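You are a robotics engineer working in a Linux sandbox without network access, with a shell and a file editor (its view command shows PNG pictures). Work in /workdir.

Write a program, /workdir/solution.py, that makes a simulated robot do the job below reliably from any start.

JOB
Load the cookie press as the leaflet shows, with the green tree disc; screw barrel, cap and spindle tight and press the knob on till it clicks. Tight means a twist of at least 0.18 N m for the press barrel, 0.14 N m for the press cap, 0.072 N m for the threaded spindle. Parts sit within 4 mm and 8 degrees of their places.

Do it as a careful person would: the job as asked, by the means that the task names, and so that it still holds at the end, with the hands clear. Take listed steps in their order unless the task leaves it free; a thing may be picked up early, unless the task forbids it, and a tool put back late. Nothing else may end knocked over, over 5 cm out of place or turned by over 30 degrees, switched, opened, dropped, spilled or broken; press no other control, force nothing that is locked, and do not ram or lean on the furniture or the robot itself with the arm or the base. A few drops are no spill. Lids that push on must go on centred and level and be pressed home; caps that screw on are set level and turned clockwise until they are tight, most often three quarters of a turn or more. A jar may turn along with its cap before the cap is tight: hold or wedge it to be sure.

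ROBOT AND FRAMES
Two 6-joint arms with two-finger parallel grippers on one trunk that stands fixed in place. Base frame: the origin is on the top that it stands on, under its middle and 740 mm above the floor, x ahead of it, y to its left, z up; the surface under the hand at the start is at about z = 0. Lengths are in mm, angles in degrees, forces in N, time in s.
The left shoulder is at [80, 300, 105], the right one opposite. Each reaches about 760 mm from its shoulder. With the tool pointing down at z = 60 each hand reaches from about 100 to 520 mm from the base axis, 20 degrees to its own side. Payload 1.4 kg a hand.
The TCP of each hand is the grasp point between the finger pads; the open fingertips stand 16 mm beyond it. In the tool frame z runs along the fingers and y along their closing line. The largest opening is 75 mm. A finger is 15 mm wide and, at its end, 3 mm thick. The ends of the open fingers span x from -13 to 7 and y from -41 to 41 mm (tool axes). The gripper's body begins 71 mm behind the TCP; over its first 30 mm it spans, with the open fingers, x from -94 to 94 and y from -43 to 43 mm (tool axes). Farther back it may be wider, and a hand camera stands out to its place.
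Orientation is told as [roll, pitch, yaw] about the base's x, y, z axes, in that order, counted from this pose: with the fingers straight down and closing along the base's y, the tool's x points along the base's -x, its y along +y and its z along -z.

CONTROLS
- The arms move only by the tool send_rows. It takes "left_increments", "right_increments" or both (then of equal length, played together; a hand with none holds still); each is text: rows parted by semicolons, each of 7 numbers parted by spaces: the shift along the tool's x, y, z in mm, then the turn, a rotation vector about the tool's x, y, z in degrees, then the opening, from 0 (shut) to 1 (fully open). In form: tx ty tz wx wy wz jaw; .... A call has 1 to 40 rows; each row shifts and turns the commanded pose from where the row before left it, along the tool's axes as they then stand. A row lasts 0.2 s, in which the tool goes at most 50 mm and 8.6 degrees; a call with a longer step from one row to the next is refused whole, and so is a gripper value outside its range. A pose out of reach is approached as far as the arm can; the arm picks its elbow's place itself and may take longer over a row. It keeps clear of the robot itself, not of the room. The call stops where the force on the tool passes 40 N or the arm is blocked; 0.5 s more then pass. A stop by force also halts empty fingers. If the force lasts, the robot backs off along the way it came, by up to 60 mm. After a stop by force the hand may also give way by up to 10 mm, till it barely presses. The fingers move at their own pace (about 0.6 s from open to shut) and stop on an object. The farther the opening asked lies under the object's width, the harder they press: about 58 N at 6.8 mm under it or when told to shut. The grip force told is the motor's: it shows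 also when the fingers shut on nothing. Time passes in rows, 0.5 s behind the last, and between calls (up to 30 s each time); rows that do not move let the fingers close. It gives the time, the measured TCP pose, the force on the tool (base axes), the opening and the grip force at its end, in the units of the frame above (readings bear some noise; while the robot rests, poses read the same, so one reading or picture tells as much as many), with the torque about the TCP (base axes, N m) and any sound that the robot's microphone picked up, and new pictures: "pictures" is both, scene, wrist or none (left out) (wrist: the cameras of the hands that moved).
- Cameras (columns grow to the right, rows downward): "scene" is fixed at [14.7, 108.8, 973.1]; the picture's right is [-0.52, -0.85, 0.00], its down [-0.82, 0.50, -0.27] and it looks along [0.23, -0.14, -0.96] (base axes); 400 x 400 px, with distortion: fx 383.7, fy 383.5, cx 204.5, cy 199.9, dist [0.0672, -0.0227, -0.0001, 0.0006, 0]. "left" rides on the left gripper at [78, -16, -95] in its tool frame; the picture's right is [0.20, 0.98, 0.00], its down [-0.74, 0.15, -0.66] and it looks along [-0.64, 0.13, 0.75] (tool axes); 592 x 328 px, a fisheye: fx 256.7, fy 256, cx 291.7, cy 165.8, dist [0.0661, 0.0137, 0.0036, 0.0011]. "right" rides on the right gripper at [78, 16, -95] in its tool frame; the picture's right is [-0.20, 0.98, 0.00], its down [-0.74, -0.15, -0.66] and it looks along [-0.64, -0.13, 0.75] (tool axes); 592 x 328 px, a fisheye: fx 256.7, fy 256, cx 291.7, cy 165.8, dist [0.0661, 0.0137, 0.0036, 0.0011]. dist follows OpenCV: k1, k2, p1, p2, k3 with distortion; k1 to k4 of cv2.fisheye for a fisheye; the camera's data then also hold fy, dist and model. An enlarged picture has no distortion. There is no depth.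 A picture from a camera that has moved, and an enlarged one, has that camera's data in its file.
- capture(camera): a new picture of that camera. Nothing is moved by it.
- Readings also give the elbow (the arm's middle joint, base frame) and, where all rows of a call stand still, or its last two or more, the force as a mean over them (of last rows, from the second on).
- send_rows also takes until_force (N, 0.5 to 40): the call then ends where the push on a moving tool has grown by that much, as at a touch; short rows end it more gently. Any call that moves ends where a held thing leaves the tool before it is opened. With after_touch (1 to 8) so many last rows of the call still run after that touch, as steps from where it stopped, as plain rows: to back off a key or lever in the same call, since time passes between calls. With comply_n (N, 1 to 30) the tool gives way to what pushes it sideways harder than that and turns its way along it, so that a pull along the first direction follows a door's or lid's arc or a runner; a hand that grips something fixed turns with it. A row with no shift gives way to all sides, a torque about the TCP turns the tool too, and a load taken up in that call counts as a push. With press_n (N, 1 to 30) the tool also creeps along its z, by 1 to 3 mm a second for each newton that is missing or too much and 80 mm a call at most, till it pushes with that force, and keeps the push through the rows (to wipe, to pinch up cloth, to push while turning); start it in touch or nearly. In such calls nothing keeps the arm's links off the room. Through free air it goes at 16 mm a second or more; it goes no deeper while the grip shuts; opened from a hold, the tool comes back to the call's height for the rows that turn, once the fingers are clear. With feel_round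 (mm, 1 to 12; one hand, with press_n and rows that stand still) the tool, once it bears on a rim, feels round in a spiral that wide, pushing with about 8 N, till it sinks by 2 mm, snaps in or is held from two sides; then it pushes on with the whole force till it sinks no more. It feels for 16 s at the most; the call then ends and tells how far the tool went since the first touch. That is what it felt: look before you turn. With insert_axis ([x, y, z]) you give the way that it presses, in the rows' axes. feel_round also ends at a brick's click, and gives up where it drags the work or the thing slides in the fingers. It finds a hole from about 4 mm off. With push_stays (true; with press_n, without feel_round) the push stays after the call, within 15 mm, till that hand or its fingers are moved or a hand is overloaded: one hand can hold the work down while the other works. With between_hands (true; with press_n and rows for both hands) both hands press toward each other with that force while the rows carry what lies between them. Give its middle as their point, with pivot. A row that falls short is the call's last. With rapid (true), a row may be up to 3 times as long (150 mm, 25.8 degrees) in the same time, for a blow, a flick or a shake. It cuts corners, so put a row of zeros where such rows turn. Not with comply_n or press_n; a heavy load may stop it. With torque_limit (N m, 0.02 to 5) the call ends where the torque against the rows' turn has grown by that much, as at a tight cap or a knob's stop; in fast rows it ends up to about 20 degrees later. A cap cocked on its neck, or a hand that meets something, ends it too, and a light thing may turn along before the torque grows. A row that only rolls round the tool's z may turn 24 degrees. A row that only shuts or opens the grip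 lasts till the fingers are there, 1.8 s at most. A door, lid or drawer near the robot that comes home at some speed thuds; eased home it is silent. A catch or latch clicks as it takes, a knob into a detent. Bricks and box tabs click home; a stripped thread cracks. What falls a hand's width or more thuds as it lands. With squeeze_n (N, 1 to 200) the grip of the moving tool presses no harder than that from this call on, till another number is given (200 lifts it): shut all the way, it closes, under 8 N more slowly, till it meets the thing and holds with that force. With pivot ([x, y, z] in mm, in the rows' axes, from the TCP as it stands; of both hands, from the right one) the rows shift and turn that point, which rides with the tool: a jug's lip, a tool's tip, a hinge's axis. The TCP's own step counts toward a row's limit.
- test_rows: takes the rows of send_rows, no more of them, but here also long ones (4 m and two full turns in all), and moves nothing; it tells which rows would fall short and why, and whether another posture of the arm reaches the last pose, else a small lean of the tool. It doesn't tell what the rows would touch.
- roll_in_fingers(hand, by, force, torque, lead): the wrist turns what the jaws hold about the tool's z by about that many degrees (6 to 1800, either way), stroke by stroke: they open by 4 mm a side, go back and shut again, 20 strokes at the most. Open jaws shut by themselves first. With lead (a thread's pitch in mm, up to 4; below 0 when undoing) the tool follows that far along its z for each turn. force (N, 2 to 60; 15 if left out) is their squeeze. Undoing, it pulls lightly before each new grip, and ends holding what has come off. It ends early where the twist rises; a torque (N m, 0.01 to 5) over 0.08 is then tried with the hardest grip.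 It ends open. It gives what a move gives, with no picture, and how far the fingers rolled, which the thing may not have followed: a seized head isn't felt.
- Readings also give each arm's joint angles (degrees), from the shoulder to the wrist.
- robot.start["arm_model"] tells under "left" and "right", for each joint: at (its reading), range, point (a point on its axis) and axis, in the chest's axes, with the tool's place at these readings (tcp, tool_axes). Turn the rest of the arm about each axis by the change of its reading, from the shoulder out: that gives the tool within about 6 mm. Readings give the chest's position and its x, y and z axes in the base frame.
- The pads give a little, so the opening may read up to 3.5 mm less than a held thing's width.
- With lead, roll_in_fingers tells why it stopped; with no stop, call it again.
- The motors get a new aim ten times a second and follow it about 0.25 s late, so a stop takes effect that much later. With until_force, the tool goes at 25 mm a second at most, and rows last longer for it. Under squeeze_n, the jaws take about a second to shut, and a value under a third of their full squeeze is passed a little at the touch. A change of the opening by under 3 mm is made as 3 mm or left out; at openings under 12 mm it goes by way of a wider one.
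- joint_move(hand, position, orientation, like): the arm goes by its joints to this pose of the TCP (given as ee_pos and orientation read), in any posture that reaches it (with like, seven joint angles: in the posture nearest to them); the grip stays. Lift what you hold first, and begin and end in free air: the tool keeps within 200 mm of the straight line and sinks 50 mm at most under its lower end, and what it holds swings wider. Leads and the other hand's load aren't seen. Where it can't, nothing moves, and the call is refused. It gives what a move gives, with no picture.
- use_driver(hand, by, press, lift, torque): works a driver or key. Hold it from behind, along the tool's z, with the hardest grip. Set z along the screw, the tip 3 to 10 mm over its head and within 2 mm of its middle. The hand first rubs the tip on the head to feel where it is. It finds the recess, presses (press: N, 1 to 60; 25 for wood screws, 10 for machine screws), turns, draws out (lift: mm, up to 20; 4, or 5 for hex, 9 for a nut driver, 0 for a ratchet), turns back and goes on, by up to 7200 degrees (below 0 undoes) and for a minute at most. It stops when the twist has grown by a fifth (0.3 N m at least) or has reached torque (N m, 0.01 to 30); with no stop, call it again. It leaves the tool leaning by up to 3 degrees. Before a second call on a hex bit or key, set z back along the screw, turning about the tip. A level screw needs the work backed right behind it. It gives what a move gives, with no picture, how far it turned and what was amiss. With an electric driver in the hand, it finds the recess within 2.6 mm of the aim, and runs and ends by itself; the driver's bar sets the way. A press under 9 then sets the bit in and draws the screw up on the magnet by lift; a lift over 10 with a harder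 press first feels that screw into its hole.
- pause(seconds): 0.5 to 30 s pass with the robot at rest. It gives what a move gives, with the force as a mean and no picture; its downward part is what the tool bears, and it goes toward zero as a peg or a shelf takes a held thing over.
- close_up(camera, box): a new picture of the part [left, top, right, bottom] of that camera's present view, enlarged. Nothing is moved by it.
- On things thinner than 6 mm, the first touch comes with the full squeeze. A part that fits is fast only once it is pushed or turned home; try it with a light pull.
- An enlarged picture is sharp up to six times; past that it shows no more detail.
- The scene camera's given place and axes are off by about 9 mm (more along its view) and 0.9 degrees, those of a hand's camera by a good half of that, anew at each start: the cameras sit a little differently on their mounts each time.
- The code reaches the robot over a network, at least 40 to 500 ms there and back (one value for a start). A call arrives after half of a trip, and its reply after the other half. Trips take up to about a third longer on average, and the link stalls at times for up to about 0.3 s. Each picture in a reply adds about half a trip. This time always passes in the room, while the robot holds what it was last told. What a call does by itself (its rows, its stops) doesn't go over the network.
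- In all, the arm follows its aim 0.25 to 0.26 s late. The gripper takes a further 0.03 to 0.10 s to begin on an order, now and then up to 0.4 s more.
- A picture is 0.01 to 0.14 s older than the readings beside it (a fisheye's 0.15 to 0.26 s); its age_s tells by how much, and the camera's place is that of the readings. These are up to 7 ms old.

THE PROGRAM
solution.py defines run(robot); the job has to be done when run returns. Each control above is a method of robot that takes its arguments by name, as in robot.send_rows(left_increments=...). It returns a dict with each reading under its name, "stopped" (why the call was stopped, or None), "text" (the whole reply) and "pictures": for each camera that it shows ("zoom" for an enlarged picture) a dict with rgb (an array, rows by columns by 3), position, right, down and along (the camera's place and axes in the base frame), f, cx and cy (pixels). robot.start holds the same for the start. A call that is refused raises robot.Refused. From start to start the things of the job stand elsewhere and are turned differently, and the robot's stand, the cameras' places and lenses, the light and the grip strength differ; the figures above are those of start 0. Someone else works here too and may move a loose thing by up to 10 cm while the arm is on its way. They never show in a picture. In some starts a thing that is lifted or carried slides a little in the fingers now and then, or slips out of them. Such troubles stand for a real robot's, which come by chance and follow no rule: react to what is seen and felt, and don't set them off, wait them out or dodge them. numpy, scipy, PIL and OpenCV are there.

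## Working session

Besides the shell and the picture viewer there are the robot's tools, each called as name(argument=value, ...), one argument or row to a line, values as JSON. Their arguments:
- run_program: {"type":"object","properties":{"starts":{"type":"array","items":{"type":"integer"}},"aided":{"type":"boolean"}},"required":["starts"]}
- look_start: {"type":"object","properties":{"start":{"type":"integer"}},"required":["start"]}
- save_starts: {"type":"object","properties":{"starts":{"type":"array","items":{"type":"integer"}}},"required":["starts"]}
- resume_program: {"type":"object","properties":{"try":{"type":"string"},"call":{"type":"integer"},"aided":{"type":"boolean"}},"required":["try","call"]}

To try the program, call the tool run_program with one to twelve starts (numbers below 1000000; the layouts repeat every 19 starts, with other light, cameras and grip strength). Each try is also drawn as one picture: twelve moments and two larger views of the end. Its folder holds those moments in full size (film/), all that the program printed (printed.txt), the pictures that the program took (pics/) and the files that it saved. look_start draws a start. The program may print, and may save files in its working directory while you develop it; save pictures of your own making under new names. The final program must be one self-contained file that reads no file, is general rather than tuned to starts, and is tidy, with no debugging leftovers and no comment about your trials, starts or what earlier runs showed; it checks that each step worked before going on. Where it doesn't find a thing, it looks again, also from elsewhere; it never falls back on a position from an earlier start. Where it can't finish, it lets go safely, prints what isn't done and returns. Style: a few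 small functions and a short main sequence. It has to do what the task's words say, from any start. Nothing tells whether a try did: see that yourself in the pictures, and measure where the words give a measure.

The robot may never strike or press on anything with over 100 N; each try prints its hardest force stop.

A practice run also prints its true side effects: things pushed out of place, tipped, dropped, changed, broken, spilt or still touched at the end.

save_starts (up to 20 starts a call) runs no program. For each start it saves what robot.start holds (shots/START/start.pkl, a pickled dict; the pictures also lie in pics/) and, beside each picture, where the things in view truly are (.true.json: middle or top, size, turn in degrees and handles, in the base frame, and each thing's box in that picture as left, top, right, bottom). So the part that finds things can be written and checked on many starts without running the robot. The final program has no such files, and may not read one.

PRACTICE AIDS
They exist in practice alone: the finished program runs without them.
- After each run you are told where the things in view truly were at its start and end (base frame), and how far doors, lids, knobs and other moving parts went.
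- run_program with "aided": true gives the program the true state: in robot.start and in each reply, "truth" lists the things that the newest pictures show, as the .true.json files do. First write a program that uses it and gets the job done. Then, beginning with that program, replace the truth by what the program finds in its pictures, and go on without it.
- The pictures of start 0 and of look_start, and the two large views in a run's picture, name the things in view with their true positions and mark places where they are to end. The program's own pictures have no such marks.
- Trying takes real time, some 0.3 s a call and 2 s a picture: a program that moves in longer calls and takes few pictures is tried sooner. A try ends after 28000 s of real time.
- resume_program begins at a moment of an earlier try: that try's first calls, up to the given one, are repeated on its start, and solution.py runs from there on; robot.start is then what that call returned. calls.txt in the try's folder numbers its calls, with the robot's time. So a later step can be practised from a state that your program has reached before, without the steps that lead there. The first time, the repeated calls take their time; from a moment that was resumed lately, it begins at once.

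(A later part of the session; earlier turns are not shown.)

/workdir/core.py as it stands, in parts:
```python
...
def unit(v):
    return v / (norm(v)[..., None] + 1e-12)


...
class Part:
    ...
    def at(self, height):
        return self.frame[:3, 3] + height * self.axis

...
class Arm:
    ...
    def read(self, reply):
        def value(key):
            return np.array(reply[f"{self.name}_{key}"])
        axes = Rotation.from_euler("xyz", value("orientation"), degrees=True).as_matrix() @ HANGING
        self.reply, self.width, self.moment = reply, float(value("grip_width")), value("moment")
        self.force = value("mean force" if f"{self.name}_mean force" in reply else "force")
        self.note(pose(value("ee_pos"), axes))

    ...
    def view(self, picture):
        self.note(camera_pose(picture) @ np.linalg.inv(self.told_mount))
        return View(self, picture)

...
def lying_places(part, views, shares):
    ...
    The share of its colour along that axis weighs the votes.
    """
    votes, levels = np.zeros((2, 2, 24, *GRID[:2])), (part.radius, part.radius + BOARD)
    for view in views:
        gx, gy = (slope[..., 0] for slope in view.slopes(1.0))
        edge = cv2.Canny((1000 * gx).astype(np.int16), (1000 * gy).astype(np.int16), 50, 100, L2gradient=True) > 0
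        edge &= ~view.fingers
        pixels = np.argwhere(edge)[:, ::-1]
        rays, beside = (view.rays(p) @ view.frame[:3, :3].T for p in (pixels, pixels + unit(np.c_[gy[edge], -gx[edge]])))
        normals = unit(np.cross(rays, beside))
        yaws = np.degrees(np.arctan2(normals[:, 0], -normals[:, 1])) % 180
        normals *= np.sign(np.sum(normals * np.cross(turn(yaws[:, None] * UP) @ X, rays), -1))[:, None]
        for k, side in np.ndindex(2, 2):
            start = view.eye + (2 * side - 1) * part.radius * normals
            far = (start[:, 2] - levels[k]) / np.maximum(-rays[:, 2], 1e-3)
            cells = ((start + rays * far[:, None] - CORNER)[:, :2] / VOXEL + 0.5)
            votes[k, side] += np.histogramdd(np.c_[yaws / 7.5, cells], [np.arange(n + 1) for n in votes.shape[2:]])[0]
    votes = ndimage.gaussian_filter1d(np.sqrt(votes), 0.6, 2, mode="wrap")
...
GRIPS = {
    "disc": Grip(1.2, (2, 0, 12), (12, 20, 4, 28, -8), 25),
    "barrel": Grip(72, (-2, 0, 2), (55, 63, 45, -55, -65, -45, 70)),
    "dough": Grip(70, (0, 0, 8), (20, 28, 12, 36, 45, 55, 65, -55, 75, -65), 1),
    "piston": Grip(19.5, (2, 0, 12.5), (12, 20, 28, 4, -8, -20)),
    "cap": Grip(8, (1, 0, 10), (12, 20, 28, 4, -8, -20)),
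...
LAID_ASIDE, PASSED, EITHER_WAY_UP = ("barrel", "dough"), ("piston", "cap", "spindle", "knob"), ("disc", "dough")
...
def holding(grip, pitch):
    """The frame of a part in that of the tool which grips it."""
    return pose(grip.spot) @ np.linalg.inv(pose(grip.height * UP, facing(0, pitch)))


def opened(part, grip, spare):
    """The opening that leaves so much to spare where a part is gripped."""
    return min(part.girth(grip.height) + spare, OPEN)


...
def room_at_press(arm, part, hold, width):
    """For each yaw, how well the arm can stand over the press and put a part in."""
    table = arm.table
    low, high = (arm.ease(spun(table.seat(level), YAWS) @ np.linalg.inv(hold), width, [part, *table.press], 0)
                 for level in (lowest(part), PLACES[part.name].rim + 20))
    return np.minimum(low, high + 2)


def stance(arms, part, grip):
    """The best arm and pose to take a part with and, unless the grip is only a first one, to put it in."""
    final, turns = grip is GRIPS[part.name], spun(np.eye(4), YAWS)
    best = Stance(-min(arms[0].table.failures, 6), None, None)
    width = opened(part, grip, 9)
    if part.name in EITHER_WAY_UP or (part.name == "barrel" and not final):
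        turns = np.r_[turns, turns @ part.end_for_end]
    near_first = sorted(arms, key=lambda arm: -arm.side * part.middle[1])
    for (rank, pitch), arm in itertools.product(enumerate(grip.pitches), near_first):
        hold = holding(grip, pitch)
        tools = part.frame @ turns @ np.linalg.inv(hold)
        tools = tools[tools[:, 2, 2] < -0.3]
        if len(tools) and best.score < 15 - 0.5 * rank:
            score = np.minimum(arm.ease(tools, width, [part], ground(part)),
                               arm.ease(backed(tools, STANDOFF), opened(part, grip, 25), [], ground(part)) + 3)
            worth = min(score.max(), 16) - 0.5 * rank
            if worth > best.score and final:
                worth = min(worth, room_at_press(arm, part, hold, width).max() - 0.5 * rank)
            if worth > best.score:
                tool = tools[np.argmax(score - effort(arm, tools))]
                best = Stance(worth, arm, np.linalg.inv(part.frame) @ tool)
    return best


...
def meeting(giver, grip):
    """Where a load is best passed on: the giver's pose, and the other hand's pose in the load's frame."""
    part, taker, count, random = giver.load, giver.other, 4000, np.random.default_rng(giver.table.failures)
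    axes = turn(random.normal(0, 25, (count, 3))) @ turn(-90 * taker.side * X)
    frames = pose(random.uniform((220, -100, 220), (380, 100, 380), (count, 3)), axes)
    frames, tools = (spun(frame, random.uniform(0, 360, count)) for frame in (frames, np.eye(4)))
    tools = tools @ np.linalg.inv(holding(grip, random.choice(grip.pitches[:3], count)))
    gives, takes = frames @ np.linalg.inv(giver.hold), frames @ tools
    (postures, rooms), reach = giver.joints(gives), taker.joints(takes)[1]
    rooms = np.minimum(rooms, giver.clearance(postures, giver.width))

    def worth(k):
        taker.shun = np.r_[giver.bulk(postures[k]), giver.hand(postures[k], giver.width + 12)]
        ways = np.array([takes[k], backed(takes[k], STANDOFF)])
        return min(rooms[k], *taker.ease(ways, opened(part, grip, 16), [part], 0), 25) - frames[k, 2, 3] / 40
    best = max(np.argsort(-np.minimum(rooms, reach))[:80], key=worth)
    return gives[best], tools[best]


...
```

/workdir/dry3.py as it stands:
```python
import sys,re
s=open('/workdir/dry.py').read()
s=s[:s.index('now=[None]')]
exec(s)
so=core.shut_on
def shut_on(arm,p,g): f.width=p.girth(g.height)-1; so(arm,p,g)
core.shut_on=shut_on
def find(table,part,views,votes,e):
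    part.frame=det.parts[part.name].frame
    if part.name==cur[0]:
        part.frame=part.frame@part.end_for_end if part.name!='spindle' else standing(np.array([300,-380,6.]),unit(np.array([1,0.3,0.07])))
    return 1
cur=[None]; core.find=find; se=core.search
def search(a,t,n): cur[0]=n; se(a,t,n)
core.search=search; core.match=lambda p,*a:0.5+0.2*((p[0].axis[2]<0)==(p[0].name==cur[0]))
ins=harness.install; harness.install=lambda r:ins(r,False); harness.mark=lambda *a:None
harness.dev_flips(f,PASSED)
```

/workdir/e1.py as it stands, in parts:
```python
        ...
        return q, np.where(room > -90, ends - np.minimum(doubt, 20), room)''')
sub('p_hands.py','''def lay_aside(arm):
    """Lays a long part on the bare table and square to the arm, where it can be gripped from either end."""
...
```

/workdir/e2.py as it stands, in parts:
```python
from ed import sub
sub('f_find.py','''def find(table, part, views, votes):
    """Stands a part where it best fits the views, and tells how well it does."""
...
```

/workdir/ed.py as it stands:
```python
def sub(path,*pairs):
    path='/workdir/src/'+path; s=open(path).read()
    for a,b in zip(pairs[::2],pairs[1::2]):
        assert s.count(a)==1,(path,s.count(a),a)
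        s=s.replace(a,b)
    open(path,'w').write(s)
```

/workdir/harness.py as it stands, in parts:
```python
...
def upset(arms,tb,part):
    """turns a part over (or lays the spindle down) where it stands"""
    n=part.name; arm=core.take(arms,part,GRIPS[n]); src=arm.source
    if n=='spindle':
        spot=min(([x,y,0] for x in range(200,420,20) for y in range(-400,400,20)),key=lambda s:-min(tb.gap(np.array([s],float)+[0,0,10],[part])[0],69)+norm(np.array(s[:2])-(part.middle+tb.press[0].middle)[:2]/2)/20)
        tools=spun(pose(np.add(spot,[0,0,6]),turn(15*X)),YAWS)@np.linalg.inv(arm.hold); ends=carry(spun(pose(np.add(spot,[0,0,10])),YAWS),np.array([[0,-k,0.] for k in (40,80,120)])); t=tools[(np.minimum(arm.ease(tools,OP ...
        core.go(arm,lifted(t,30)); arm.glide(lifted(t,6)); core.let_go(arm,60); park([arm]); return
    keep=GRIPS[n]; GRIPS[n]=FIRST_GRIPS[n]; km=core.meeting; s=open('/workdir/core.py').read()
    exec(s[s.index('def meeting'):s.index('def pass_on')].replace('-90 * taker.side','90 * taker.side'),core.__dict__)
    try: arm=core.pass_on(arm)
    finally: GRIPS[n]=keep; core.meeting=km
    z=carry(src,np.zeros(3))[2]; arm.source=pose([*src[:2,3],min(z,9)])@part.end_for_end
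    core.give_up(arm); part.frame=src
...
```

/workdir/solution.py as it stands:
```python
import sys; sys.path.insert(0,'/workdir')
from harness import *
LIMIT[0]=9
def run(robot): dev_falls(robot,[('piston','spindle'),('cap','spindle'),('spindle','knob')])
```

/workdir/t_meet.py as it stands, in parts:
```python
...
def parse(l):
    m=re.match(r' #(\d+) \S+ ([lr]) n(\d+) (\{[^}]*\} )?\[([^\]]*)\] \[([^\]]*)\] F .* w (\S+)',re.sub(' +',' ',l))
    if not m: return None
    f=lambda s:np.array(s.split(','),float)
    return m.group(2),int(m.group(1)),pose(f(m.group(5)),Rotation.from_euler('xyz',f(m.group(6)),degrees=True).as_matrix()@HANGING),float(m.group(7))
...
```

run_program(
  starts=[7,12,1,9],
  aided=true,
)

```text
start 7: the program ran to its end; ended at 2511 s after 918 calls; force stops 0; side effects: none; picture: runs/058_start7/film.png
truly, at the start (base frame, mm): press nose ring middle [229.0, -93.0, 11.0], turned -94.0 degrees; tree disc middle [227.0, 102.0, 23.0], turned -89.0 degrees; chilled dough log middle [327.0, 149.0, 47.0], turned -89.0 degrees; piston middle [211.0, -182.0, 19.0], turned -70.0 degrees; press barrel middle [381.0, 41.0, 31.0], turned 95.0 degrees; press cap middle [306.0, -178.0, 21.0], turned -36.0 degrees; threaded spindle middle [340.0, -300.0, 62.0], turned -90.0 degrees; press knob middle [254.0, -272.0, 18.0], turned 19.0 degrees; parts board middle [290.0, -250.0, 18.0], turned -90.0 degrees; star disc middle [227.0, 164.0, 23.0], turned -89.0 degrees; leaflet middle [530.0, -73.0, 133.0], turned -89.0 degrees; disc board middle [282.0, 103.0, 11.0], turned -89.0 degrees; cross disc middle [228.0, 40.0, 23.0], turned -89.0 degrees
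truly, at the end (base frame, mm): press nose ring middle [231.0, -83.0, 11.0], turned 163.0 degrees; press barrel middle [231.0, -83.0, 65.0], turned -136.0 degrees; press cap middle [231.0, -83.0, 119.0], turned 118.0 degrees; threaded spindle middle [231.0, -83.0, 166.0], turned -170.0 degrees; press knob middle [231.0, -83.0, 218.0], turned 122.0 degrees; parts board middle [290.0, -250.0, 18.0], turned -90.0 degrees; star disc middle [226.0, 164.0, 23.0], turned -89.0 degrees; disc board middle [282.0, 103.0, 11.0], turned -89.0 degrees
barrel: the barrel is not where it should be
The barrel is tight: it took 0.29 N m.
piston: the piston is not where it should be
The cap is tight: it took 0.26 N m.
spindle: the spindle is not where it should be
The spindle is tight: it took 0.20 N m.
The press is loaded, tight and has its knob on.

start 12: the program ran to its end; ended at 2129 s after 795 calls; force stops 0; side effects: none; picture: runs/058_start12/film.png
truly, at the start (base frame, mm): press nose ring middle [220.0, -37.0, 11.0], turned -99.0 degrees; tree disc middle [192.0, 183.0, 23.0], turned -95.0 degrees; chilled dough log middle [338.0, 182.0, 47.0], turned 96.0 degrees; piston middle [194.0, -131.0, 19.0], turned -23.0 degrees; press barrel middle [272.0, 100.0, 32.0], turned 79.0 degrees; press cap middle [341.0, -96.0, 17.0], turned -101.0 degrees; threaded spindle middle [290.0, -250.0, 62.0], turned -90.0 degrees; press knob middle [228.0, -238.0, 18.0], turned -87.0 degrees; parts board middle [240.0, -200.0, 18.0], turned -90.0 degrees; disc board middle [247.0, 178.0, 11.0], turned -95.0 degrees; cross disc middle [186.0, 121.0, 23.0], turned -95.0 degrees; leaflet middle [488.0, -16.0, 133.0], turned -90.0 degrees
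truly, at the end (base frame, mm): press nose ring middle [214.0, -41.0, 11.0], turned 151.0 degrees; press barrel middle [214.0, -41.0, 65.0], turned -123.0 degrees; press cap middle [214.0, -41.0, 119.0], turned -77.0 degrees; threaded spindle middle [214.0, -41.0, 166.0], turned -119.0 degrees; press knob middle [214.0, -41.0, 218.0], turned -122.0 degrees; star disc middle [197.0, 245.0, 23.0], turned -95.0 degrees; parts board middle [239.0, -200.0, 18.0], turned -90.0 degrees; disc board middle [247.0, 178.0, 11.0], turned -95.0 degrees; cross disc middle [186.0, 121.0, 23.0], turned -95.0 degrees
The barrel is tight: it took 0.25 N m.
cap: the cap is not where it should be
The cap is tight: it took 0.22 N m.
spindle: the spindle is not where it should be
spindle: the spindle is not where it should be
The spindle is tight: it took 0.18 N m.
The press is loaded, tight and has its knob on.

start 1: the program ran to its end; ended at 1738 s after 630 calls; force stops 0; side effects: none; picture: runs/058_start1/film.png
truly, at the start (base frame, mm): press nose ring middle [236.0, -147.0, 11.0], turned -95.0 degrees; tree disc middle [242.0, 67.0, 23.0], turned -107.0 degrees; chilled dough log middle [310.0, 46.0, 47.0], turned 158.0 degrees; piston middle [243.0, -265.0, 19.0], turned -104.0 degrees; press barrel middle [339.0, -31.0, 31.0], turned 178.0 degrees; press cap middle [349.0, -204.0, 21.0], turned 95.0 degrees; threaded spindle middle [344.0, -347.0, 62.0], turned -88.0 degrees; press knob middle [258.0, -345.0, 18.0], turned -172.0 degrees; parts board middle [292.0, -298.0, 18.0], turned -88.0 degrees; leaflet middle [539.0, -123.0, 133.0], turned -90.0 degrees; star disc middle [259.0, 127.0, 23.0], turned -107.0 degrees; disc board middle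 [295.0, 52.0, 11.0], turned -107.0 degrees; cross disc middle [224.0, 8.0, 23.0], turned -107.0 degrees
truly, at the end (base frame, mm): press nose ring middle [238.0, -168.0, 11.0], turned 61.0 degrees; press barrel middle [238.0, -168.0, 65.0], turned 150.0 degrees; press cap middle [238.0, -168.0, 119.0], turned -41.0 degrees; threaded spindle middle [455.0, 201.0, 9.0], turned -101.0 degrees; press knob middle [250.0, -349.0, 18.0], turned 180.0 degrees; parts board middle [292.0, -299.0, 18.0], turned -88.0 degrees; star disc middle [259.0, 127.0, 23.0], turned -107.0 degrees
The barrel is tight: it took 0.29 N m.
The cap is tight: it took 0.27 N m.
spindle: the spindle is not where it should be
spindle: the left arm can't reach there
spindle: the left arm can't reach there
spindle: the left arm can't reach there
spindle: the spindle is not where it should be
spindle: the spindle leaves no room to grip it as it lies
spindle: the spindle is not where it should be
spindle: the spindle is not where it should be
spindle: the spindle leaves no room to grip it as it lies

start 9: the program ran to its end; ended at 2392 s after 877 calls; force stops 0; side effects: none; picture: runs/058_start9/film.png
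truly, at the start (base frame, mm): press nose ring middle [195.0, 18.0, 11.0], turned -109.0 degrees; tree disc middle [179.0, 210.0, 23.0], turned -88.0 degrees; chilled dough log middle [296.0, 227.0, 47.0], turned 63.0 degrees; piston middle [290.0, -140.0, 19.0], turned -76.0 degrees; press barrel middle [267.0, 150.0, 32.0], turned 123.0 degrees; press cap middle [327.0, -52.0, 18.0], turned -114.0 degrees; threaded spindle middle [290.0, -200.0, 62.0], turned -90.0 degrees; press knob middle [157.0, -159.0, 18.0], turned 84.0 degrees; disc board middle [234.0, 212.0, 11.0], turned -88.0 degrees; star disc middle [177.0, 272.0, 23.0], turned -88.0 degrees; cross disc middle [181.0, 148.0, 23.0], turned -88.0 degrees; parts board middle [240.0, -150.0, 18.0], turned -90.0 degrees; leaflet middle [489.0, 26.0, 133.0], turned -86.0 degrees
truly, at the end (base frame, mm): press nose ring middle [172.0, -16.0, 11.0], turned 120.0 degrees; press barrel middle [172.0, -16.0, 65.0], turned 58.0 degrees; press cap middle [172.0, -16.0, 119.0], turned 6.0 degrees; threaded spindle middle [172.0, -16.0, 166.0], turned -2.0 degrees; press knob middle [172.0, -16.0, 218.0], turned 61.0 degrees; star disc middle [177.0, 272.0, 23.0], turned -88.0 degrees; disc board middle [234.0, 212.0, 11.0], turned -88.0 degrees; cross disc middle [180.0, 148.0, 23.0], turned -88.0 degrees; parts board middle [240.0, -150.0, 18.0], turned -90.0 degrees
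The barrel is tight: it took 0.22 N m.
piston: the piston is not where it should be
piston: the piston is not where it should be
The cap is tight: it took 0.21 N m.
spindle: the spindle is not where it should be
The spindle is tight: it took 0.12 N m.
The press is loaded, tight and has its knob on.
```

```bash
cd /workdir; cp runs/052_start77/solution.py solution.py; awk '/SPINDLE/,0' runs/058_start1/log.txt | grep -v '<< find\|<< vant\|FAILED \[' | awk '!/^ #/ || c++<0 {print}' | cut -c1-260 | head -80
```

```text
>> assemble 364 SPINDLE cpu 180
<< stance right score 14.4 pitch 30 aside False
  fit f367_138_spindle find_near  [0.52, 0.33] at [ 334.9 -355.9    6.2] moved [1.1 0.  0.4] tilt 0.9 by 1.0 | T [ 344. -347.   62.] t0 y-88
  fit f374_139_spindle measure_load  [0.53, 0.55] at [ 334.6 -356.5   56.9] moved [-0.3 -0.6  0.2] tilt 0.8 by 0.3 | T [ 343. -347.  112.] t0 y-88
<< take right w 20.8 | T [ 343. -347.  112.] t0 y-88
** MOVED spindle 377 [285.0, -265.0, 64.0] [307.0, -304.0, 17.0] 86
** UPSET spindle
!! spindle: the spindle is not where it should be
>> withdraw 379 left
>> withdraw 379 right
>> search 379 spindle
<< chart ring [ 236. -173.   15.] t0 disc [ 236. -173.   16.] t0 barrel [ 236. -173.   69.] t0 dough [ 236. -173.   56.] t0 piston [ 236. -173.  107.] t0 cap [ 236. -173.  123.] t0 cross disc [229.   3.  23.] t1 star disc [269. 120.  23.] t0 knob [ 250. -351. 
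<< stance right score 14.5 pitch 100 aside True
  fit f412_140_spindle tell_way_up  [0.44, 0.4] at [ 287.7 -257.4    9.3] moved [ 1.3  1.6 -3.2] tilt 84.8 by 0.9 | T [ 307. -304.   17.] t86 y16
  fit f412_141_spindle tell_way_up  [0.44, 0.38] at [ 287.7 -257.6    9.1] moved [ 1.2  1.4 -3.4] tilt 84.7 by 1.0 | T [ 307. -304.   17.] t86 y16
  fit f412_142_spindle tell_way_up  [0.45, 0.41] at [ 289.3 -264.7   11. ] moved [ 1.1  2.  -2.7] tilt 85.4 by 0.3 | T [ 307. -304.   17.] t86 y16
  fit f412_143_spindle tell_way_up  [0.4, 0.36] at [ 286.1 -249.5    8.9] moved [ 1.2  1.6 -3.3] tilt 85.1 by 0.6 | T [ 307. -304.   17.] t86 y16
  fit f412_144_spindle tell_way_up  [0.42, 0.44] at [ 291.  -272.7   11.3] moved [ 1.2  1.8 -2.8] tilt 85.2 by 0.5 | T [ 307. -304.   17.] t86 y16
  fit f412_145_spindle tell_way_up  [0.37, 0.24] at [ 284.4 -241.7    8.2] moved [ 1.2  1.7 -3.3] tilt 85.0 by 0.7 | T [ 307. -304.   17.] t86 y16
  fit f412_146_spindle tell_way_up  [0.39, 0.32] at [ 309.3 -362.8   18.9] moved [ 1.2  1.6 -3.2] tilt 95.0 by 0.7 | T [ 307. -304.   17.] t86 y16
  fit f412_147_spindle tell_way_up  [0.38, 0.37] at [ 310.5 -370.4   19.3] moved [ 1.1  1.8 -2.9] tilt 94.4 by 0.4 | T [ 307. -304.   17.] t86 y16
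  fit f412_148_spindle tell_way_up  [0.41, 0.43] at [ 307.5 -354.    18.7] moved [ 1.1  2.7 -2. ] tilt 94.1 by 0.3 | T [ 307. -304.   17.] t86 y16
  fit f412_149_spindle tell_way_up  [0.33, 0.34] at [ 311.9 -378.8   19.9] moved [ 1.   1.3 -3.4] tilt 94.9 by 0.9 | T [ 307. -304.   17.] t86 y16
  fit f412_150_spindle tell_way_up  [0.44, 0.43] at [ 306.1 -346.4   17.9] moved [ 1.1  2.3 -2.4] tilt 94.3 by 0.1 | T [ 307. -304.   17.] t86 y16
  fit f412_151_spindle find_near  [0.49, 0.37] at [ 288.5 -260.8   10.5] moved [-0.8  3.9 -0.3] tilt 85.3 by 0.1 | T [ 307. -304.   17.] t86 y16
** MOVED spindle 416 [308.0, -303.0, 17.0] [307.0, -304.0, 67.0] 86
  fit f417_152_spindle measure_load  [0.58, 0.43] at [ 288.9 -261.2   61.2] moved [ 0.4 -0.8 -0.1] tilt 84.9 by 0.5 | T [ 307. -304.   67.] t86 y16
<< take right w 8.4 | T [ 307. -304.   67.] t86 y16
>> pass_on 417 right
<< meeting [316.  -0. 304.] z [ 0.17  0.82 -0.55] pitch 36 room 40
  fit f421_153_spindle find_near  [0.43, 0.43] at [348.5 -31.1 275.8] moved [-1.9 -2.5  0.6] tilt 64.2 by 0.9 | T [308.  14. 298.] t65 y-142
  fit f430_154_spindle measure_load  [0.49, 0.49] at [349.7 -31.2 277.4] moved [ 1.8 -0.3  0.5] tilt 64.3 by 0.1 | T [308.  14. 299.] t65 y-142
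<< pass_on left w 20.5 | T [308.  14. 299.] t65 y-142
>> put_in 430 spindle left
!! spindle: the left arm can't reach there
>> withdraw 430 left
>> withdraw 432 right
>> put_in 432 spindle left
!! spindle: the left arm can't reach there
>> withdraw 432 left
>> withdraw 434 right
>> put_in 434 spindle left
!! spindle: the left arm can't reach there
>> withdraw 434 left
>> lay_aside 436 spindle
<< stance left score 14.5 pitch 45 aside False
<< stance left score 14.5 pitch 45 aside False
<< stance left score 14.5 pitch 45 aside False
<< stance left score 14.5 pitch 45 aside False
<< stance left score 14.5 pitch 45 aside False
<< stance left score 14.5 pitch 45 aside False
<< stance left score 14.5 pitch 45 aside False
** MOVED spindle 447 [409.0, 214.0, 55.0] [455.0, 201.0, 9.0] 86
>> withdraw 449 right
>> search 449 spindle
<< chart ring [ 236. -173.   15.] t0 disc [ 236. -173.   16.] t0 barrel [ 236. -173.   69.] t0 dough [ 236. -173.   56.] t0 piston [ 236. -173.  107.] t0 cap [ 236. -173.  123.] t0 cross disc [229.   3.  23.] t1 star disc [269. 120.  23.] t0 knob [ 250. -351. 
<< stance left score 16.0 pitch 100 aside True
  fit f481_155_spindle tell_way_up  [0.37, 0.29] at [416.5 204.1   6.5] moved [ 4.6  2.9 -1.6] tilt 87.8 by 0.7 | T [455. 201.   9.] t86 y-101
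  fit f481_156_spindle tell_way_up  [0.37, 0.27] at [415.8 203.9   7.7] moved [ 4.   2.9 -0.8] tilt 88.2 by 1.1 | T [455. 201.   9.] t86 y-101
  fit f481_157_spindle tell_way_up  [0.23, 0.28] at [421.6 201.8  11.3] moved [1.3 0.5 1. ] tilt 89.7 by 4.0 | T [455. 201.   9.] t86 y-101
  fit f481_158_spindle tell_way_up  [0.31, 0.2] at [408.8 206.5   6.6] moved [ 4.5  2.9 -1.3] tilt 88.0 by 0.9 | T [455. 201.   9.] t86 y-101
  fit f481_159_spindle tell_way_up  [0.22, 0.34] at [428.5 204.4 -13.1] moved [ -0.    6.8 -14.3] tilt 79.5 by 7.9 | T [455. 201.   9.] t86 y-101
  fit f481_160_spindle tell_way_up  [0.27, 0.19] at [398.7 208.6  11.1] moved [2.2 3.  1.6] tilt 90.0 by 2.8 | T [455. 201.   9.] t86 y-101
  fit f481_162_spindle tell_way_up  [0.3, 0.32] at [524.1 169.1  13.5] moved [1.7 3.1 1.6] tilt 91.4 by 1.4 | T [455. 201.   9.] t86 y-101
  fit f481_164_spindle tell_way_up  [0.3, 0.13] at [528.7 167.9  10.7] moved [-1.   5.  -3.9] tilt 93.9 by 1.3 | T [455. 201.   9.] t86 y-101
  fit f481_165_spindle tell_way_up  [0.35, 0.22] at [503.9 175.9  10.5] moved [ 4.5  3.  -1.1] tilt 92.4 by 0.5 | T [455. 201.   9.] t86 y-101
!! spindle: the spindle is not where it should be
>> withdraw 481 left
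>> withdraw 484 right
>> search 484 spindle
<< chart ring [ 236. -173.   15.] t0 disc [ 236. -173.   16.] t0 barrel [ 236. -173.   69.] t0 dough [ 236. -173.   56.] t0 piston [ 236. -173.  107.] t0 cap [ 236. -173.  123.] t0 cross disc [229.   3.  23.] t1 star disc [269. 120.  23.] t0 knob [ 250. -351. 
<< stance none score 0 pitch - aside False
!! spindle: the spindle leaves no room to grip it as it lies
>> withdraw 515 left
>> withdraw 515 right
>> search 515 spindle
<< chart ring [ 236. -173.   15.] t0 disc [ 236. -173.   16.] t0 barrel [ 236. -173.   69.] t0 dough [ 236. -173.   56.] t0 piston [ 236. -173.  107.] t0 cap [ 236. -173.  123.] t0 cross disc [229.   3.  23.] t1 star disc [269. 120.  23.] t0 knob [ 250. -351. 
<< stance right score -5.0 pitch 45 aside False
  fit f553_173_spindle tell_way_up  [0.25, 0.24] at [106.7 244.5   4.5] moved [ 1.1 -2.9  1.9] tilt 0.8 by 1.3 | T [455. 201.   9.] t86 y-101
  fit f553_174_spindle tell_way_up  [0.24, 0.23] at [103.4 245.2   3.6] moved [-1.6 -1.3  1. ] tilt 0.5 by 0.5 | T [455. 201.   9.] t86 y-101
```

```bash
cd /workdir && for r in 7 12 9; do echo == $r; grep '\*\* [A-LN-Z]\|!!\|pass_on\|meeting\|<< take\|>> search\|END' runs/058_start$r/log.txt | cut -c1-170; done
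```

```text
== 7
** PLAN ['piston', 'spindle']
<< take left w 45.9 | T [227. 102.  73.] t0 y-89
<< take left w 46.2 | T [381.  42.  80.] t98 y95
!! barrel: the barrel is not where it should be
>> search 97 barrel
<< take left w 46.5 | T [403. 239.  72.] t90 y-9
!! The barrel is tight: it took 0.29 N m.
<< take left w 33.9 | T [325. 151. 126.] t1 y-89
<< take right w 17.1 | T [ 211. -181.   71.] t0 y-71
>> pass_on 325 right
<< pass_on left w 39.0 | T [318. -46. 235.] t79 y-175
** UPSET piston
!! piston: the piston is not where it should be
>> search 351 piston
<< take left w 39.0 | T [393. 240.  61.] t180 y52
>> pass_on 394 left
<< meeting [279.  60. 251.] z [ 0.26 -0.96 -0.11] pitch 12 room 26
<< pass_on right w 17.1 | T [279.  48. 245.] t89 y-178
<< take right w 54.6 | T [ 305. -179.   71.] t0 y-36
!! The cap is tight: it took 0.26 N m.
<< take right w 20.4 | T [ 340. -300.  113.] t0 y-90
** UPSET spindle
!! spindle: the spindle is not where it should be
>> search 545 spindle
<< take right w 8.4 | T [ 316. -219.   66.] t86 y11
>> pass_on 591 right
<< meeting [217.  13. 284.] z [-0.25  0.92 -0.31] pitch 30 room 28
<< pass_on left w 20.4 | T [212.  24. 274.] t32 y-127
!! The spindle is tight: it took 0.20 N m.
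<< take right w 42.6 | T [ 253. -271.   69.] t0 y19
!! The press is loaded, tight and has its knob on.
END 918 2511.0 cpu 455
== 12
** PLAN ['cap', 'spindle']
<< take left w 45.9 | T [191. 184.  74.] t0 y-95
<< take right w 46.7 | T [273. 103.  82.] t90 y165
!! The barrel is tight: it took 0.25 N m.
<< take left w 32.7 | T [337. 183. 126.] t0 y97
<< take right w 16.5 | T [ 195. -130.   70.] t0 y-27
<< take right w 54.8 | T [341. -96.  66.] t9 y-102
>> pass_on 268 right
<< pass_on left w 54.5 | T [261. -91. 244.] t63 y179
** UPSET cap
!! cap: the cap is not where it should be
>> search 294 cap
<< take right w 54.8 | T [342. -98.  63.] t180 y136
>> pass_on 341 right
<< meeting [332. -57. 278.] z [0.22 0.97 0.08] pitch 28 room 26
<< pass_on left w 55.1 | T [329. -36. 280.] t76 y-178
!! The cap is tight: it took 0.22 N m.
<< take right w 20.5 | T [ 289. -251.  110.] t1 y-90
** UPSET spindle
!! spindle: the spindle is not where it should be
>> search 444 spindle
!! spindle: the spindle is not where it should be
>> search 484 spindle
<< take right w 8.6 | T [ 277. -173.   66.] t86 y9
>> pass_on 532 right
<< meeting [231. -55. 268.] z [ 0.87  0.44 -0.2 ] pitch 36 room 26
<< pass_on left w 20.5 | T [ 18.  -1. 262.] t56 y161
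!! The spindle is tight: it took 0.18 N m.
<< take left w 42.9 | T [ 227. -238.   67.] t0 y-87
!! The press is loaded, tight and has its knob on.
END 795 2129.1 cpu 410
== 9
** PLAN ['piston', 'spindle']
<< take left w 45.5 | T [177. 209.  75.] t1 y-88
<< take left w 46.6 | T [268. 149.  83.] t90 y-51
<< take left w 46.4 | T [298.  54.  74.] t90 y165
!! The barrel is tight: it took 0.22 N m.
<< take left w 33.8 | T [293. 227. 127.] t0 y62
<< take right w 17.1 | T [ 290. -140.   69.] t0 y-76
>> pass_on 252 right
<< pass_on left w 38.9 | T [317. -59. 236.] t79 y-176
** UPSET piston
!! piston: the piston is not where it should be
>> search 278 piston
!! piston: the piston is not where it should be
>> search 318 piston
<< take right w 39.1 | T [ 289. -136.   69.] t180 y162
>> pass_on 369 right
<< meeting [224. -16. 286.] z [-0.04  1.    0.05] pitch 20 room 28
<< pass_on left w 17.6 | T [222.  -9. 284.] t81 y-170
<< take right w 54.5 | T [328. -52.  68.] t11 y-114
!! The cap is tight: it took 0.21 N m.
<< take right w 20.3 | T [ 291. -199.  113.] t1 y-90
** UPSET spindle
!! spindle: the spindle is not where it should be
>> search 524 spindle
<< take left w 8.6 | T [ 238. -158.   68.] t86 y-1
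>> pass_on 571 left
<< meeting [197.   6. 275.] z [ 0.37 -0.92 -0.15] pitch 30 room 35
<< pass_on right w 20.9 | T [ 21.  -3. 267.] t73 y104
!! The spindle is tight: it took 0.12 N m.
<< take left w 41.6 | T [ 157. -160.   67.] t0 y85
!! The press is loaded, tight and has its knob on.
END 877 2392.0 cpu 458
```

```bash
cd /workdir && cp -r src tmp/src_058 && python - <<'E'
from ed import sub
sub('p_hands.py','''def stance(arms, part, grip):
    """The best arm and pose to take a part with and, unless the grip is only a first one, to put it in."""
''','''def best_pitch(arm, part):
    """How well an arm can put in a part that is passed to it, and the pitch to grip it at."""
    grip = GRIPS[part.name]
    rooms = [room_at_press(arm, part, holding(grip, pitch), opened(part, grip, 9)).max() for pitch in grip.pitches]
    return max(zip(np.minimum(rooms, 16) - 0.5 * np.arange(len(rooms)), grip.pitches))


def stance(arms, part, grip):
    """The best arm and pose to take a part with, such that it can then be put in, passed on or laid aside."""
''','''                worth = min(worth, room_at_press(arm, part, hold, width).max() - 0.5 * rank)
''','''                worth = min(worth, room_at_press(arm, part, hold, width).max() - 0.5 * rank)
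            elif worth > best.score and part.name in PASSED:
                worth = min(worth, best_pitch(arm.other, part)[0] - 0.5 * rank)
''','''holding(grip, random.choice(grip.pitches[:3], count)))''','''holding(grip, best_pitch(taker, part)[1]))''',
'''    pitch, level = (pitches[steep.argmin()], part.radius) if part.name in LAID_ASIDE else \\
        (pitches[steep.argmax()], part.height / 2)
''','''    lying = part.name in LAID_ASIDE
    pitch, level = (pitches[steep.argmin()], part.radius) if lying else (pitches[steep.argmax()], part.height / 2)
''')
sub('../harness.py',""".replace('-90 * taker.side','90 * taker.side')""",""".replace('-90 * taker.side','90 * taker.side').replace('best_pitch(taker, part)[1]','grip.pitches[0]')""")
E
sh build.sh; export OMP_NUM_THREADS=1; (timeout 280 python dry3.py 1 1 > tmp/d3.txt 2>&1 &) ; timeout 280 python dry3.py 5 1; sleep 3; cat tmp/d3.txt; for n in 1 5; do grep '\*\*\|meeting\|!!\|aside True' tmp/fake1_start$n/log.txt | cut -c1-120; done; awk 'length>120{print FILENAME": "FNR": "length}' core.py
```

```text
while clearing the left hand: the left arm can't reach there
while clearing the left hand: the left arm finds no free way
The press is loaded, tight and has its knob on.
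The press is loaded, tight and has its knob on.
** UPSET piston
<< stance right score 15.0 pitch 165 aside True
<< meeting [371.  -4. 269.] z [ 0.16  0.98 -0.08] pitch 28 room 31
** GOT piston
** UPSET cap
<< stance right score 15.0 pitch 165 aside True
<< meeting [361. -65. 241.] z [0.46 0.88 0.13] pitch 28 room 24
** GOT cap
** UPSET spindle
<< stance none score 0 pitch - aside True
** FETCH FAILED the spindle leaves no room to grip it as it lies
** UPSET knob
<< stance none score 0 pitch - aside True
** FETCH FAILED the knob leaves no room to grip it as it lies
!! The press is loaded, tight and has its knob on.
** UPSET piston
<< stance right score 15.6 pitch 165 aside True
<< meeting [274. -11. 317.] z [0.04 1.   0.02] pitch 12 room 27
** GOT piston
** UPSET cap
<< stance right score 16.0 pitch 165 aside True
<< meeting [237.  44. 291.] z [-0.06  1.    0.03] pitch 12 room 38
** GOT cap
** UPSET spindle
<< stance right score 16.0 pitch 100 aside True
<< stance right score 15.5 pitch -100 aside True
<< meeting [323. 137. 320.] z [0.86 0.49 0.15] pitch 30 room 24
** GOT spindle
!! while clearing the left hand: the left arm can't reach there
!! while clearing the left hand: the left arm finds no free way
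** UPSET knob
<< stance right score 15.0 pitch 165 aside True
<< meeting [256.  84. 269.] z [-0.06  0.99  0.12] pitch 35 room 33
** GOT knob
!! The press is loaded, tight and has its knob on.
core.py: 999: 121
```

```bash
cd /workdir && head -40 core.py && python - <<'E'
import ast,re
s=open('core.py').read(); t=ast.parse(s)
names=[n.name for n in ast.walk(t) if isinstance(n,(ast.FunctionDef,ast.ClassDef))]
for n in t.body:
    if isinstance(n,ast.Assign):
        names+=[x.id for tg in n.targets for x in ast.walk(tg) if isinstance(x,ast.Name)]
    if isinstance(n,(ast.Import,ast.ImportFrom)): names+=[a.asname or a.name for a in n.names]
print('used once:',[n for n in names if len(re.findall(r'\b'+n+r'\b',s))<2])
print(re.findall(r'.*(?:open\(|pickle|truth|trial|start \d|debug|TODO).*',s))
E
```

```text
"""Loads a cookie press with two arms, as its leaflet shows.

The hand cameras first calibrate the arms and survey the table. Every part is round, so its
place is found by fitting its turned outline to the edges in a picture. Lengths are in mm,
angles in degrees, poses are 4 x 4 matrices in the base frame.
"""
import itertools
from collections import namedtuple
from contextlib import suppress
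from functools import cached_property

import cv2
import numpy as np
from scipy import ndimage
from scipy.spatial.distance import cdist
from scipy.spatial.transform import Rotation

X, Y, UP = np.eye(3)
HANGING = np.diag([-1.0, 1.0, -1.0])    # the tool's axes with the fingers straight down
YAWS = np.arange(-180, 180, 6.0)


class Trouble(Exception):
    """A step did not work."""


class Missing(Trouble):
    """A thing has to be looked for anew."""

    def __init__(self, name, reason="is not where it should be"):
        super().__init__(f"the {name} {reason}")
        self.name = name


# ---------------------------------------------------------------- geometry

def norm(v):
    return np.linalg.norm(v, axis=-1)


used once: ['__enter__', '__exit__']
[]
```

```bash
cd /workdir && sed -n 999p core.py && python - <<'E'
from ed import sub
sub('f_find.py','''        rays, beside = (view.rays(p) @ view.frame[:3, :3].T for p in (pixels, pixels + unit(np.c_[gy[edge], -gx[edge]])))
''','''        along = unit(np.c_[gy[edge], -gx[edge]])
        rays, beside = (view.rays(spots) @ view.frame[:3, :3].T for spots in (pixels, pixels + along))
''')
E
sh build.sh; awk 'length>120{print FILENAME": "FNR": "length}' core.py; sed -n '/^def lying_places/,/^def best_views/p' core.py | head -22; export OMP_NUM_THREADS=1; (timeout 200 python dry.py 18 1 > tmp/d3.txt 2>&1 &) ; timeout 200 python dry.py 3 1 | tail -2; sleep 2; tail -2 tmp/d3.txt; cp core.py solution.py; mkdir -p tmp/src_059; cp src/*.py tmp/src_059/; python -c "import ast;ast.parse(open('solution.py').read())"
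```

```text
        rays, beside = (view.rays(p) @ view.frame[:3, :3].T for p in (pixels, pixels + unit(np.c_[gy[edge], -gx[edge]])))
def lying_places(part, views, shares):
    """Likely places of a lying tube, which mirrors the table: each edge votes for the axis it would outline.

    The share of its colour along that axis weighs the votes.
    """
    votes, levels = np.zeros((2, 2, 24, *GRID[:2])), (part.radius, part.radius + BOARD)
    for view in views:
        gx, gy = (slope[..., 0] for slope in view.slopes(1.0))
        edge = cv2.Canny((1000 * gx).astype(np.int16), (1000 * gy).astype(np.int16), 50, 100, L2gradient=True) > 0
        edge &= ~view.fingers
        pixels = np.argwhere(edge)[:, ::-1]
        along = unit(np.c_[gy[edge], -gx[edge]])
        rays, beside = (view.rays(spots) @ view.frame[:3, :3].T for spots in (pixels, pixels + along))
        normals = unit(np.cross(rays, beside))
        yaws = np.degrees(np.arctan2(normals[:, 0], -normals[:, 1])) % 180
        normals *= np.sign(np.sum(normals * np.cross(turn(yaws[:, None] * UP) @ X, rays), -1))[:, None]
        for k, side in np.ndindex(2, 2):
            start = view.eye + (2 * side - 1) * part.radius * normals
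            far = (start[:, 2] - levels[k]) / np.maximum(-rays[:, 2], 1e-3)
            cells = ((start + rays * far[:, None] - CORNER)[:, :2] / VOXEL + 0.5)
            votes[k, side] += np.histogramdd(np.c_[yaws / 7.5, cells], [np.arange(n + 1) for n in votes.shape[2:]])[0]
    votes = ndimage.gaussian_filter1d(np.sqrt(votes), 0.6, 2, mode="wrap")
The press is loaded, tight and has its knob on.
3 642 calls 1104 s cpu 37 views 16 l16.0/12 r14.5/-55 r14.5/-55 r12.5/125 r12.5/125 r15.8/12 r15.5/12 r16.0/30 r14.3/35 | r12:150 r12:150 r30:84 | r264/69/22/5 l258/53/21/12 l247/68/25/6 l322/66/26/0 l275/66/26/6 l300/65/26/36 l277/68/21/6
The press is loaded, tight and has its knob on.
18 622 calls 1093 s cpu 38 views 16 l16.0/12 r14.5/-55 r14.5/-55 l15.5/28 r11.8/12 r15.5/12 r15.9/30 r10.1/28 | r12:150 r12:150 l36:90 | r l258/53/22/31 r244/74/14/44 l322/65/26/18 l325/65/26/18 l299/65/23/30 l285/77/21/18
```

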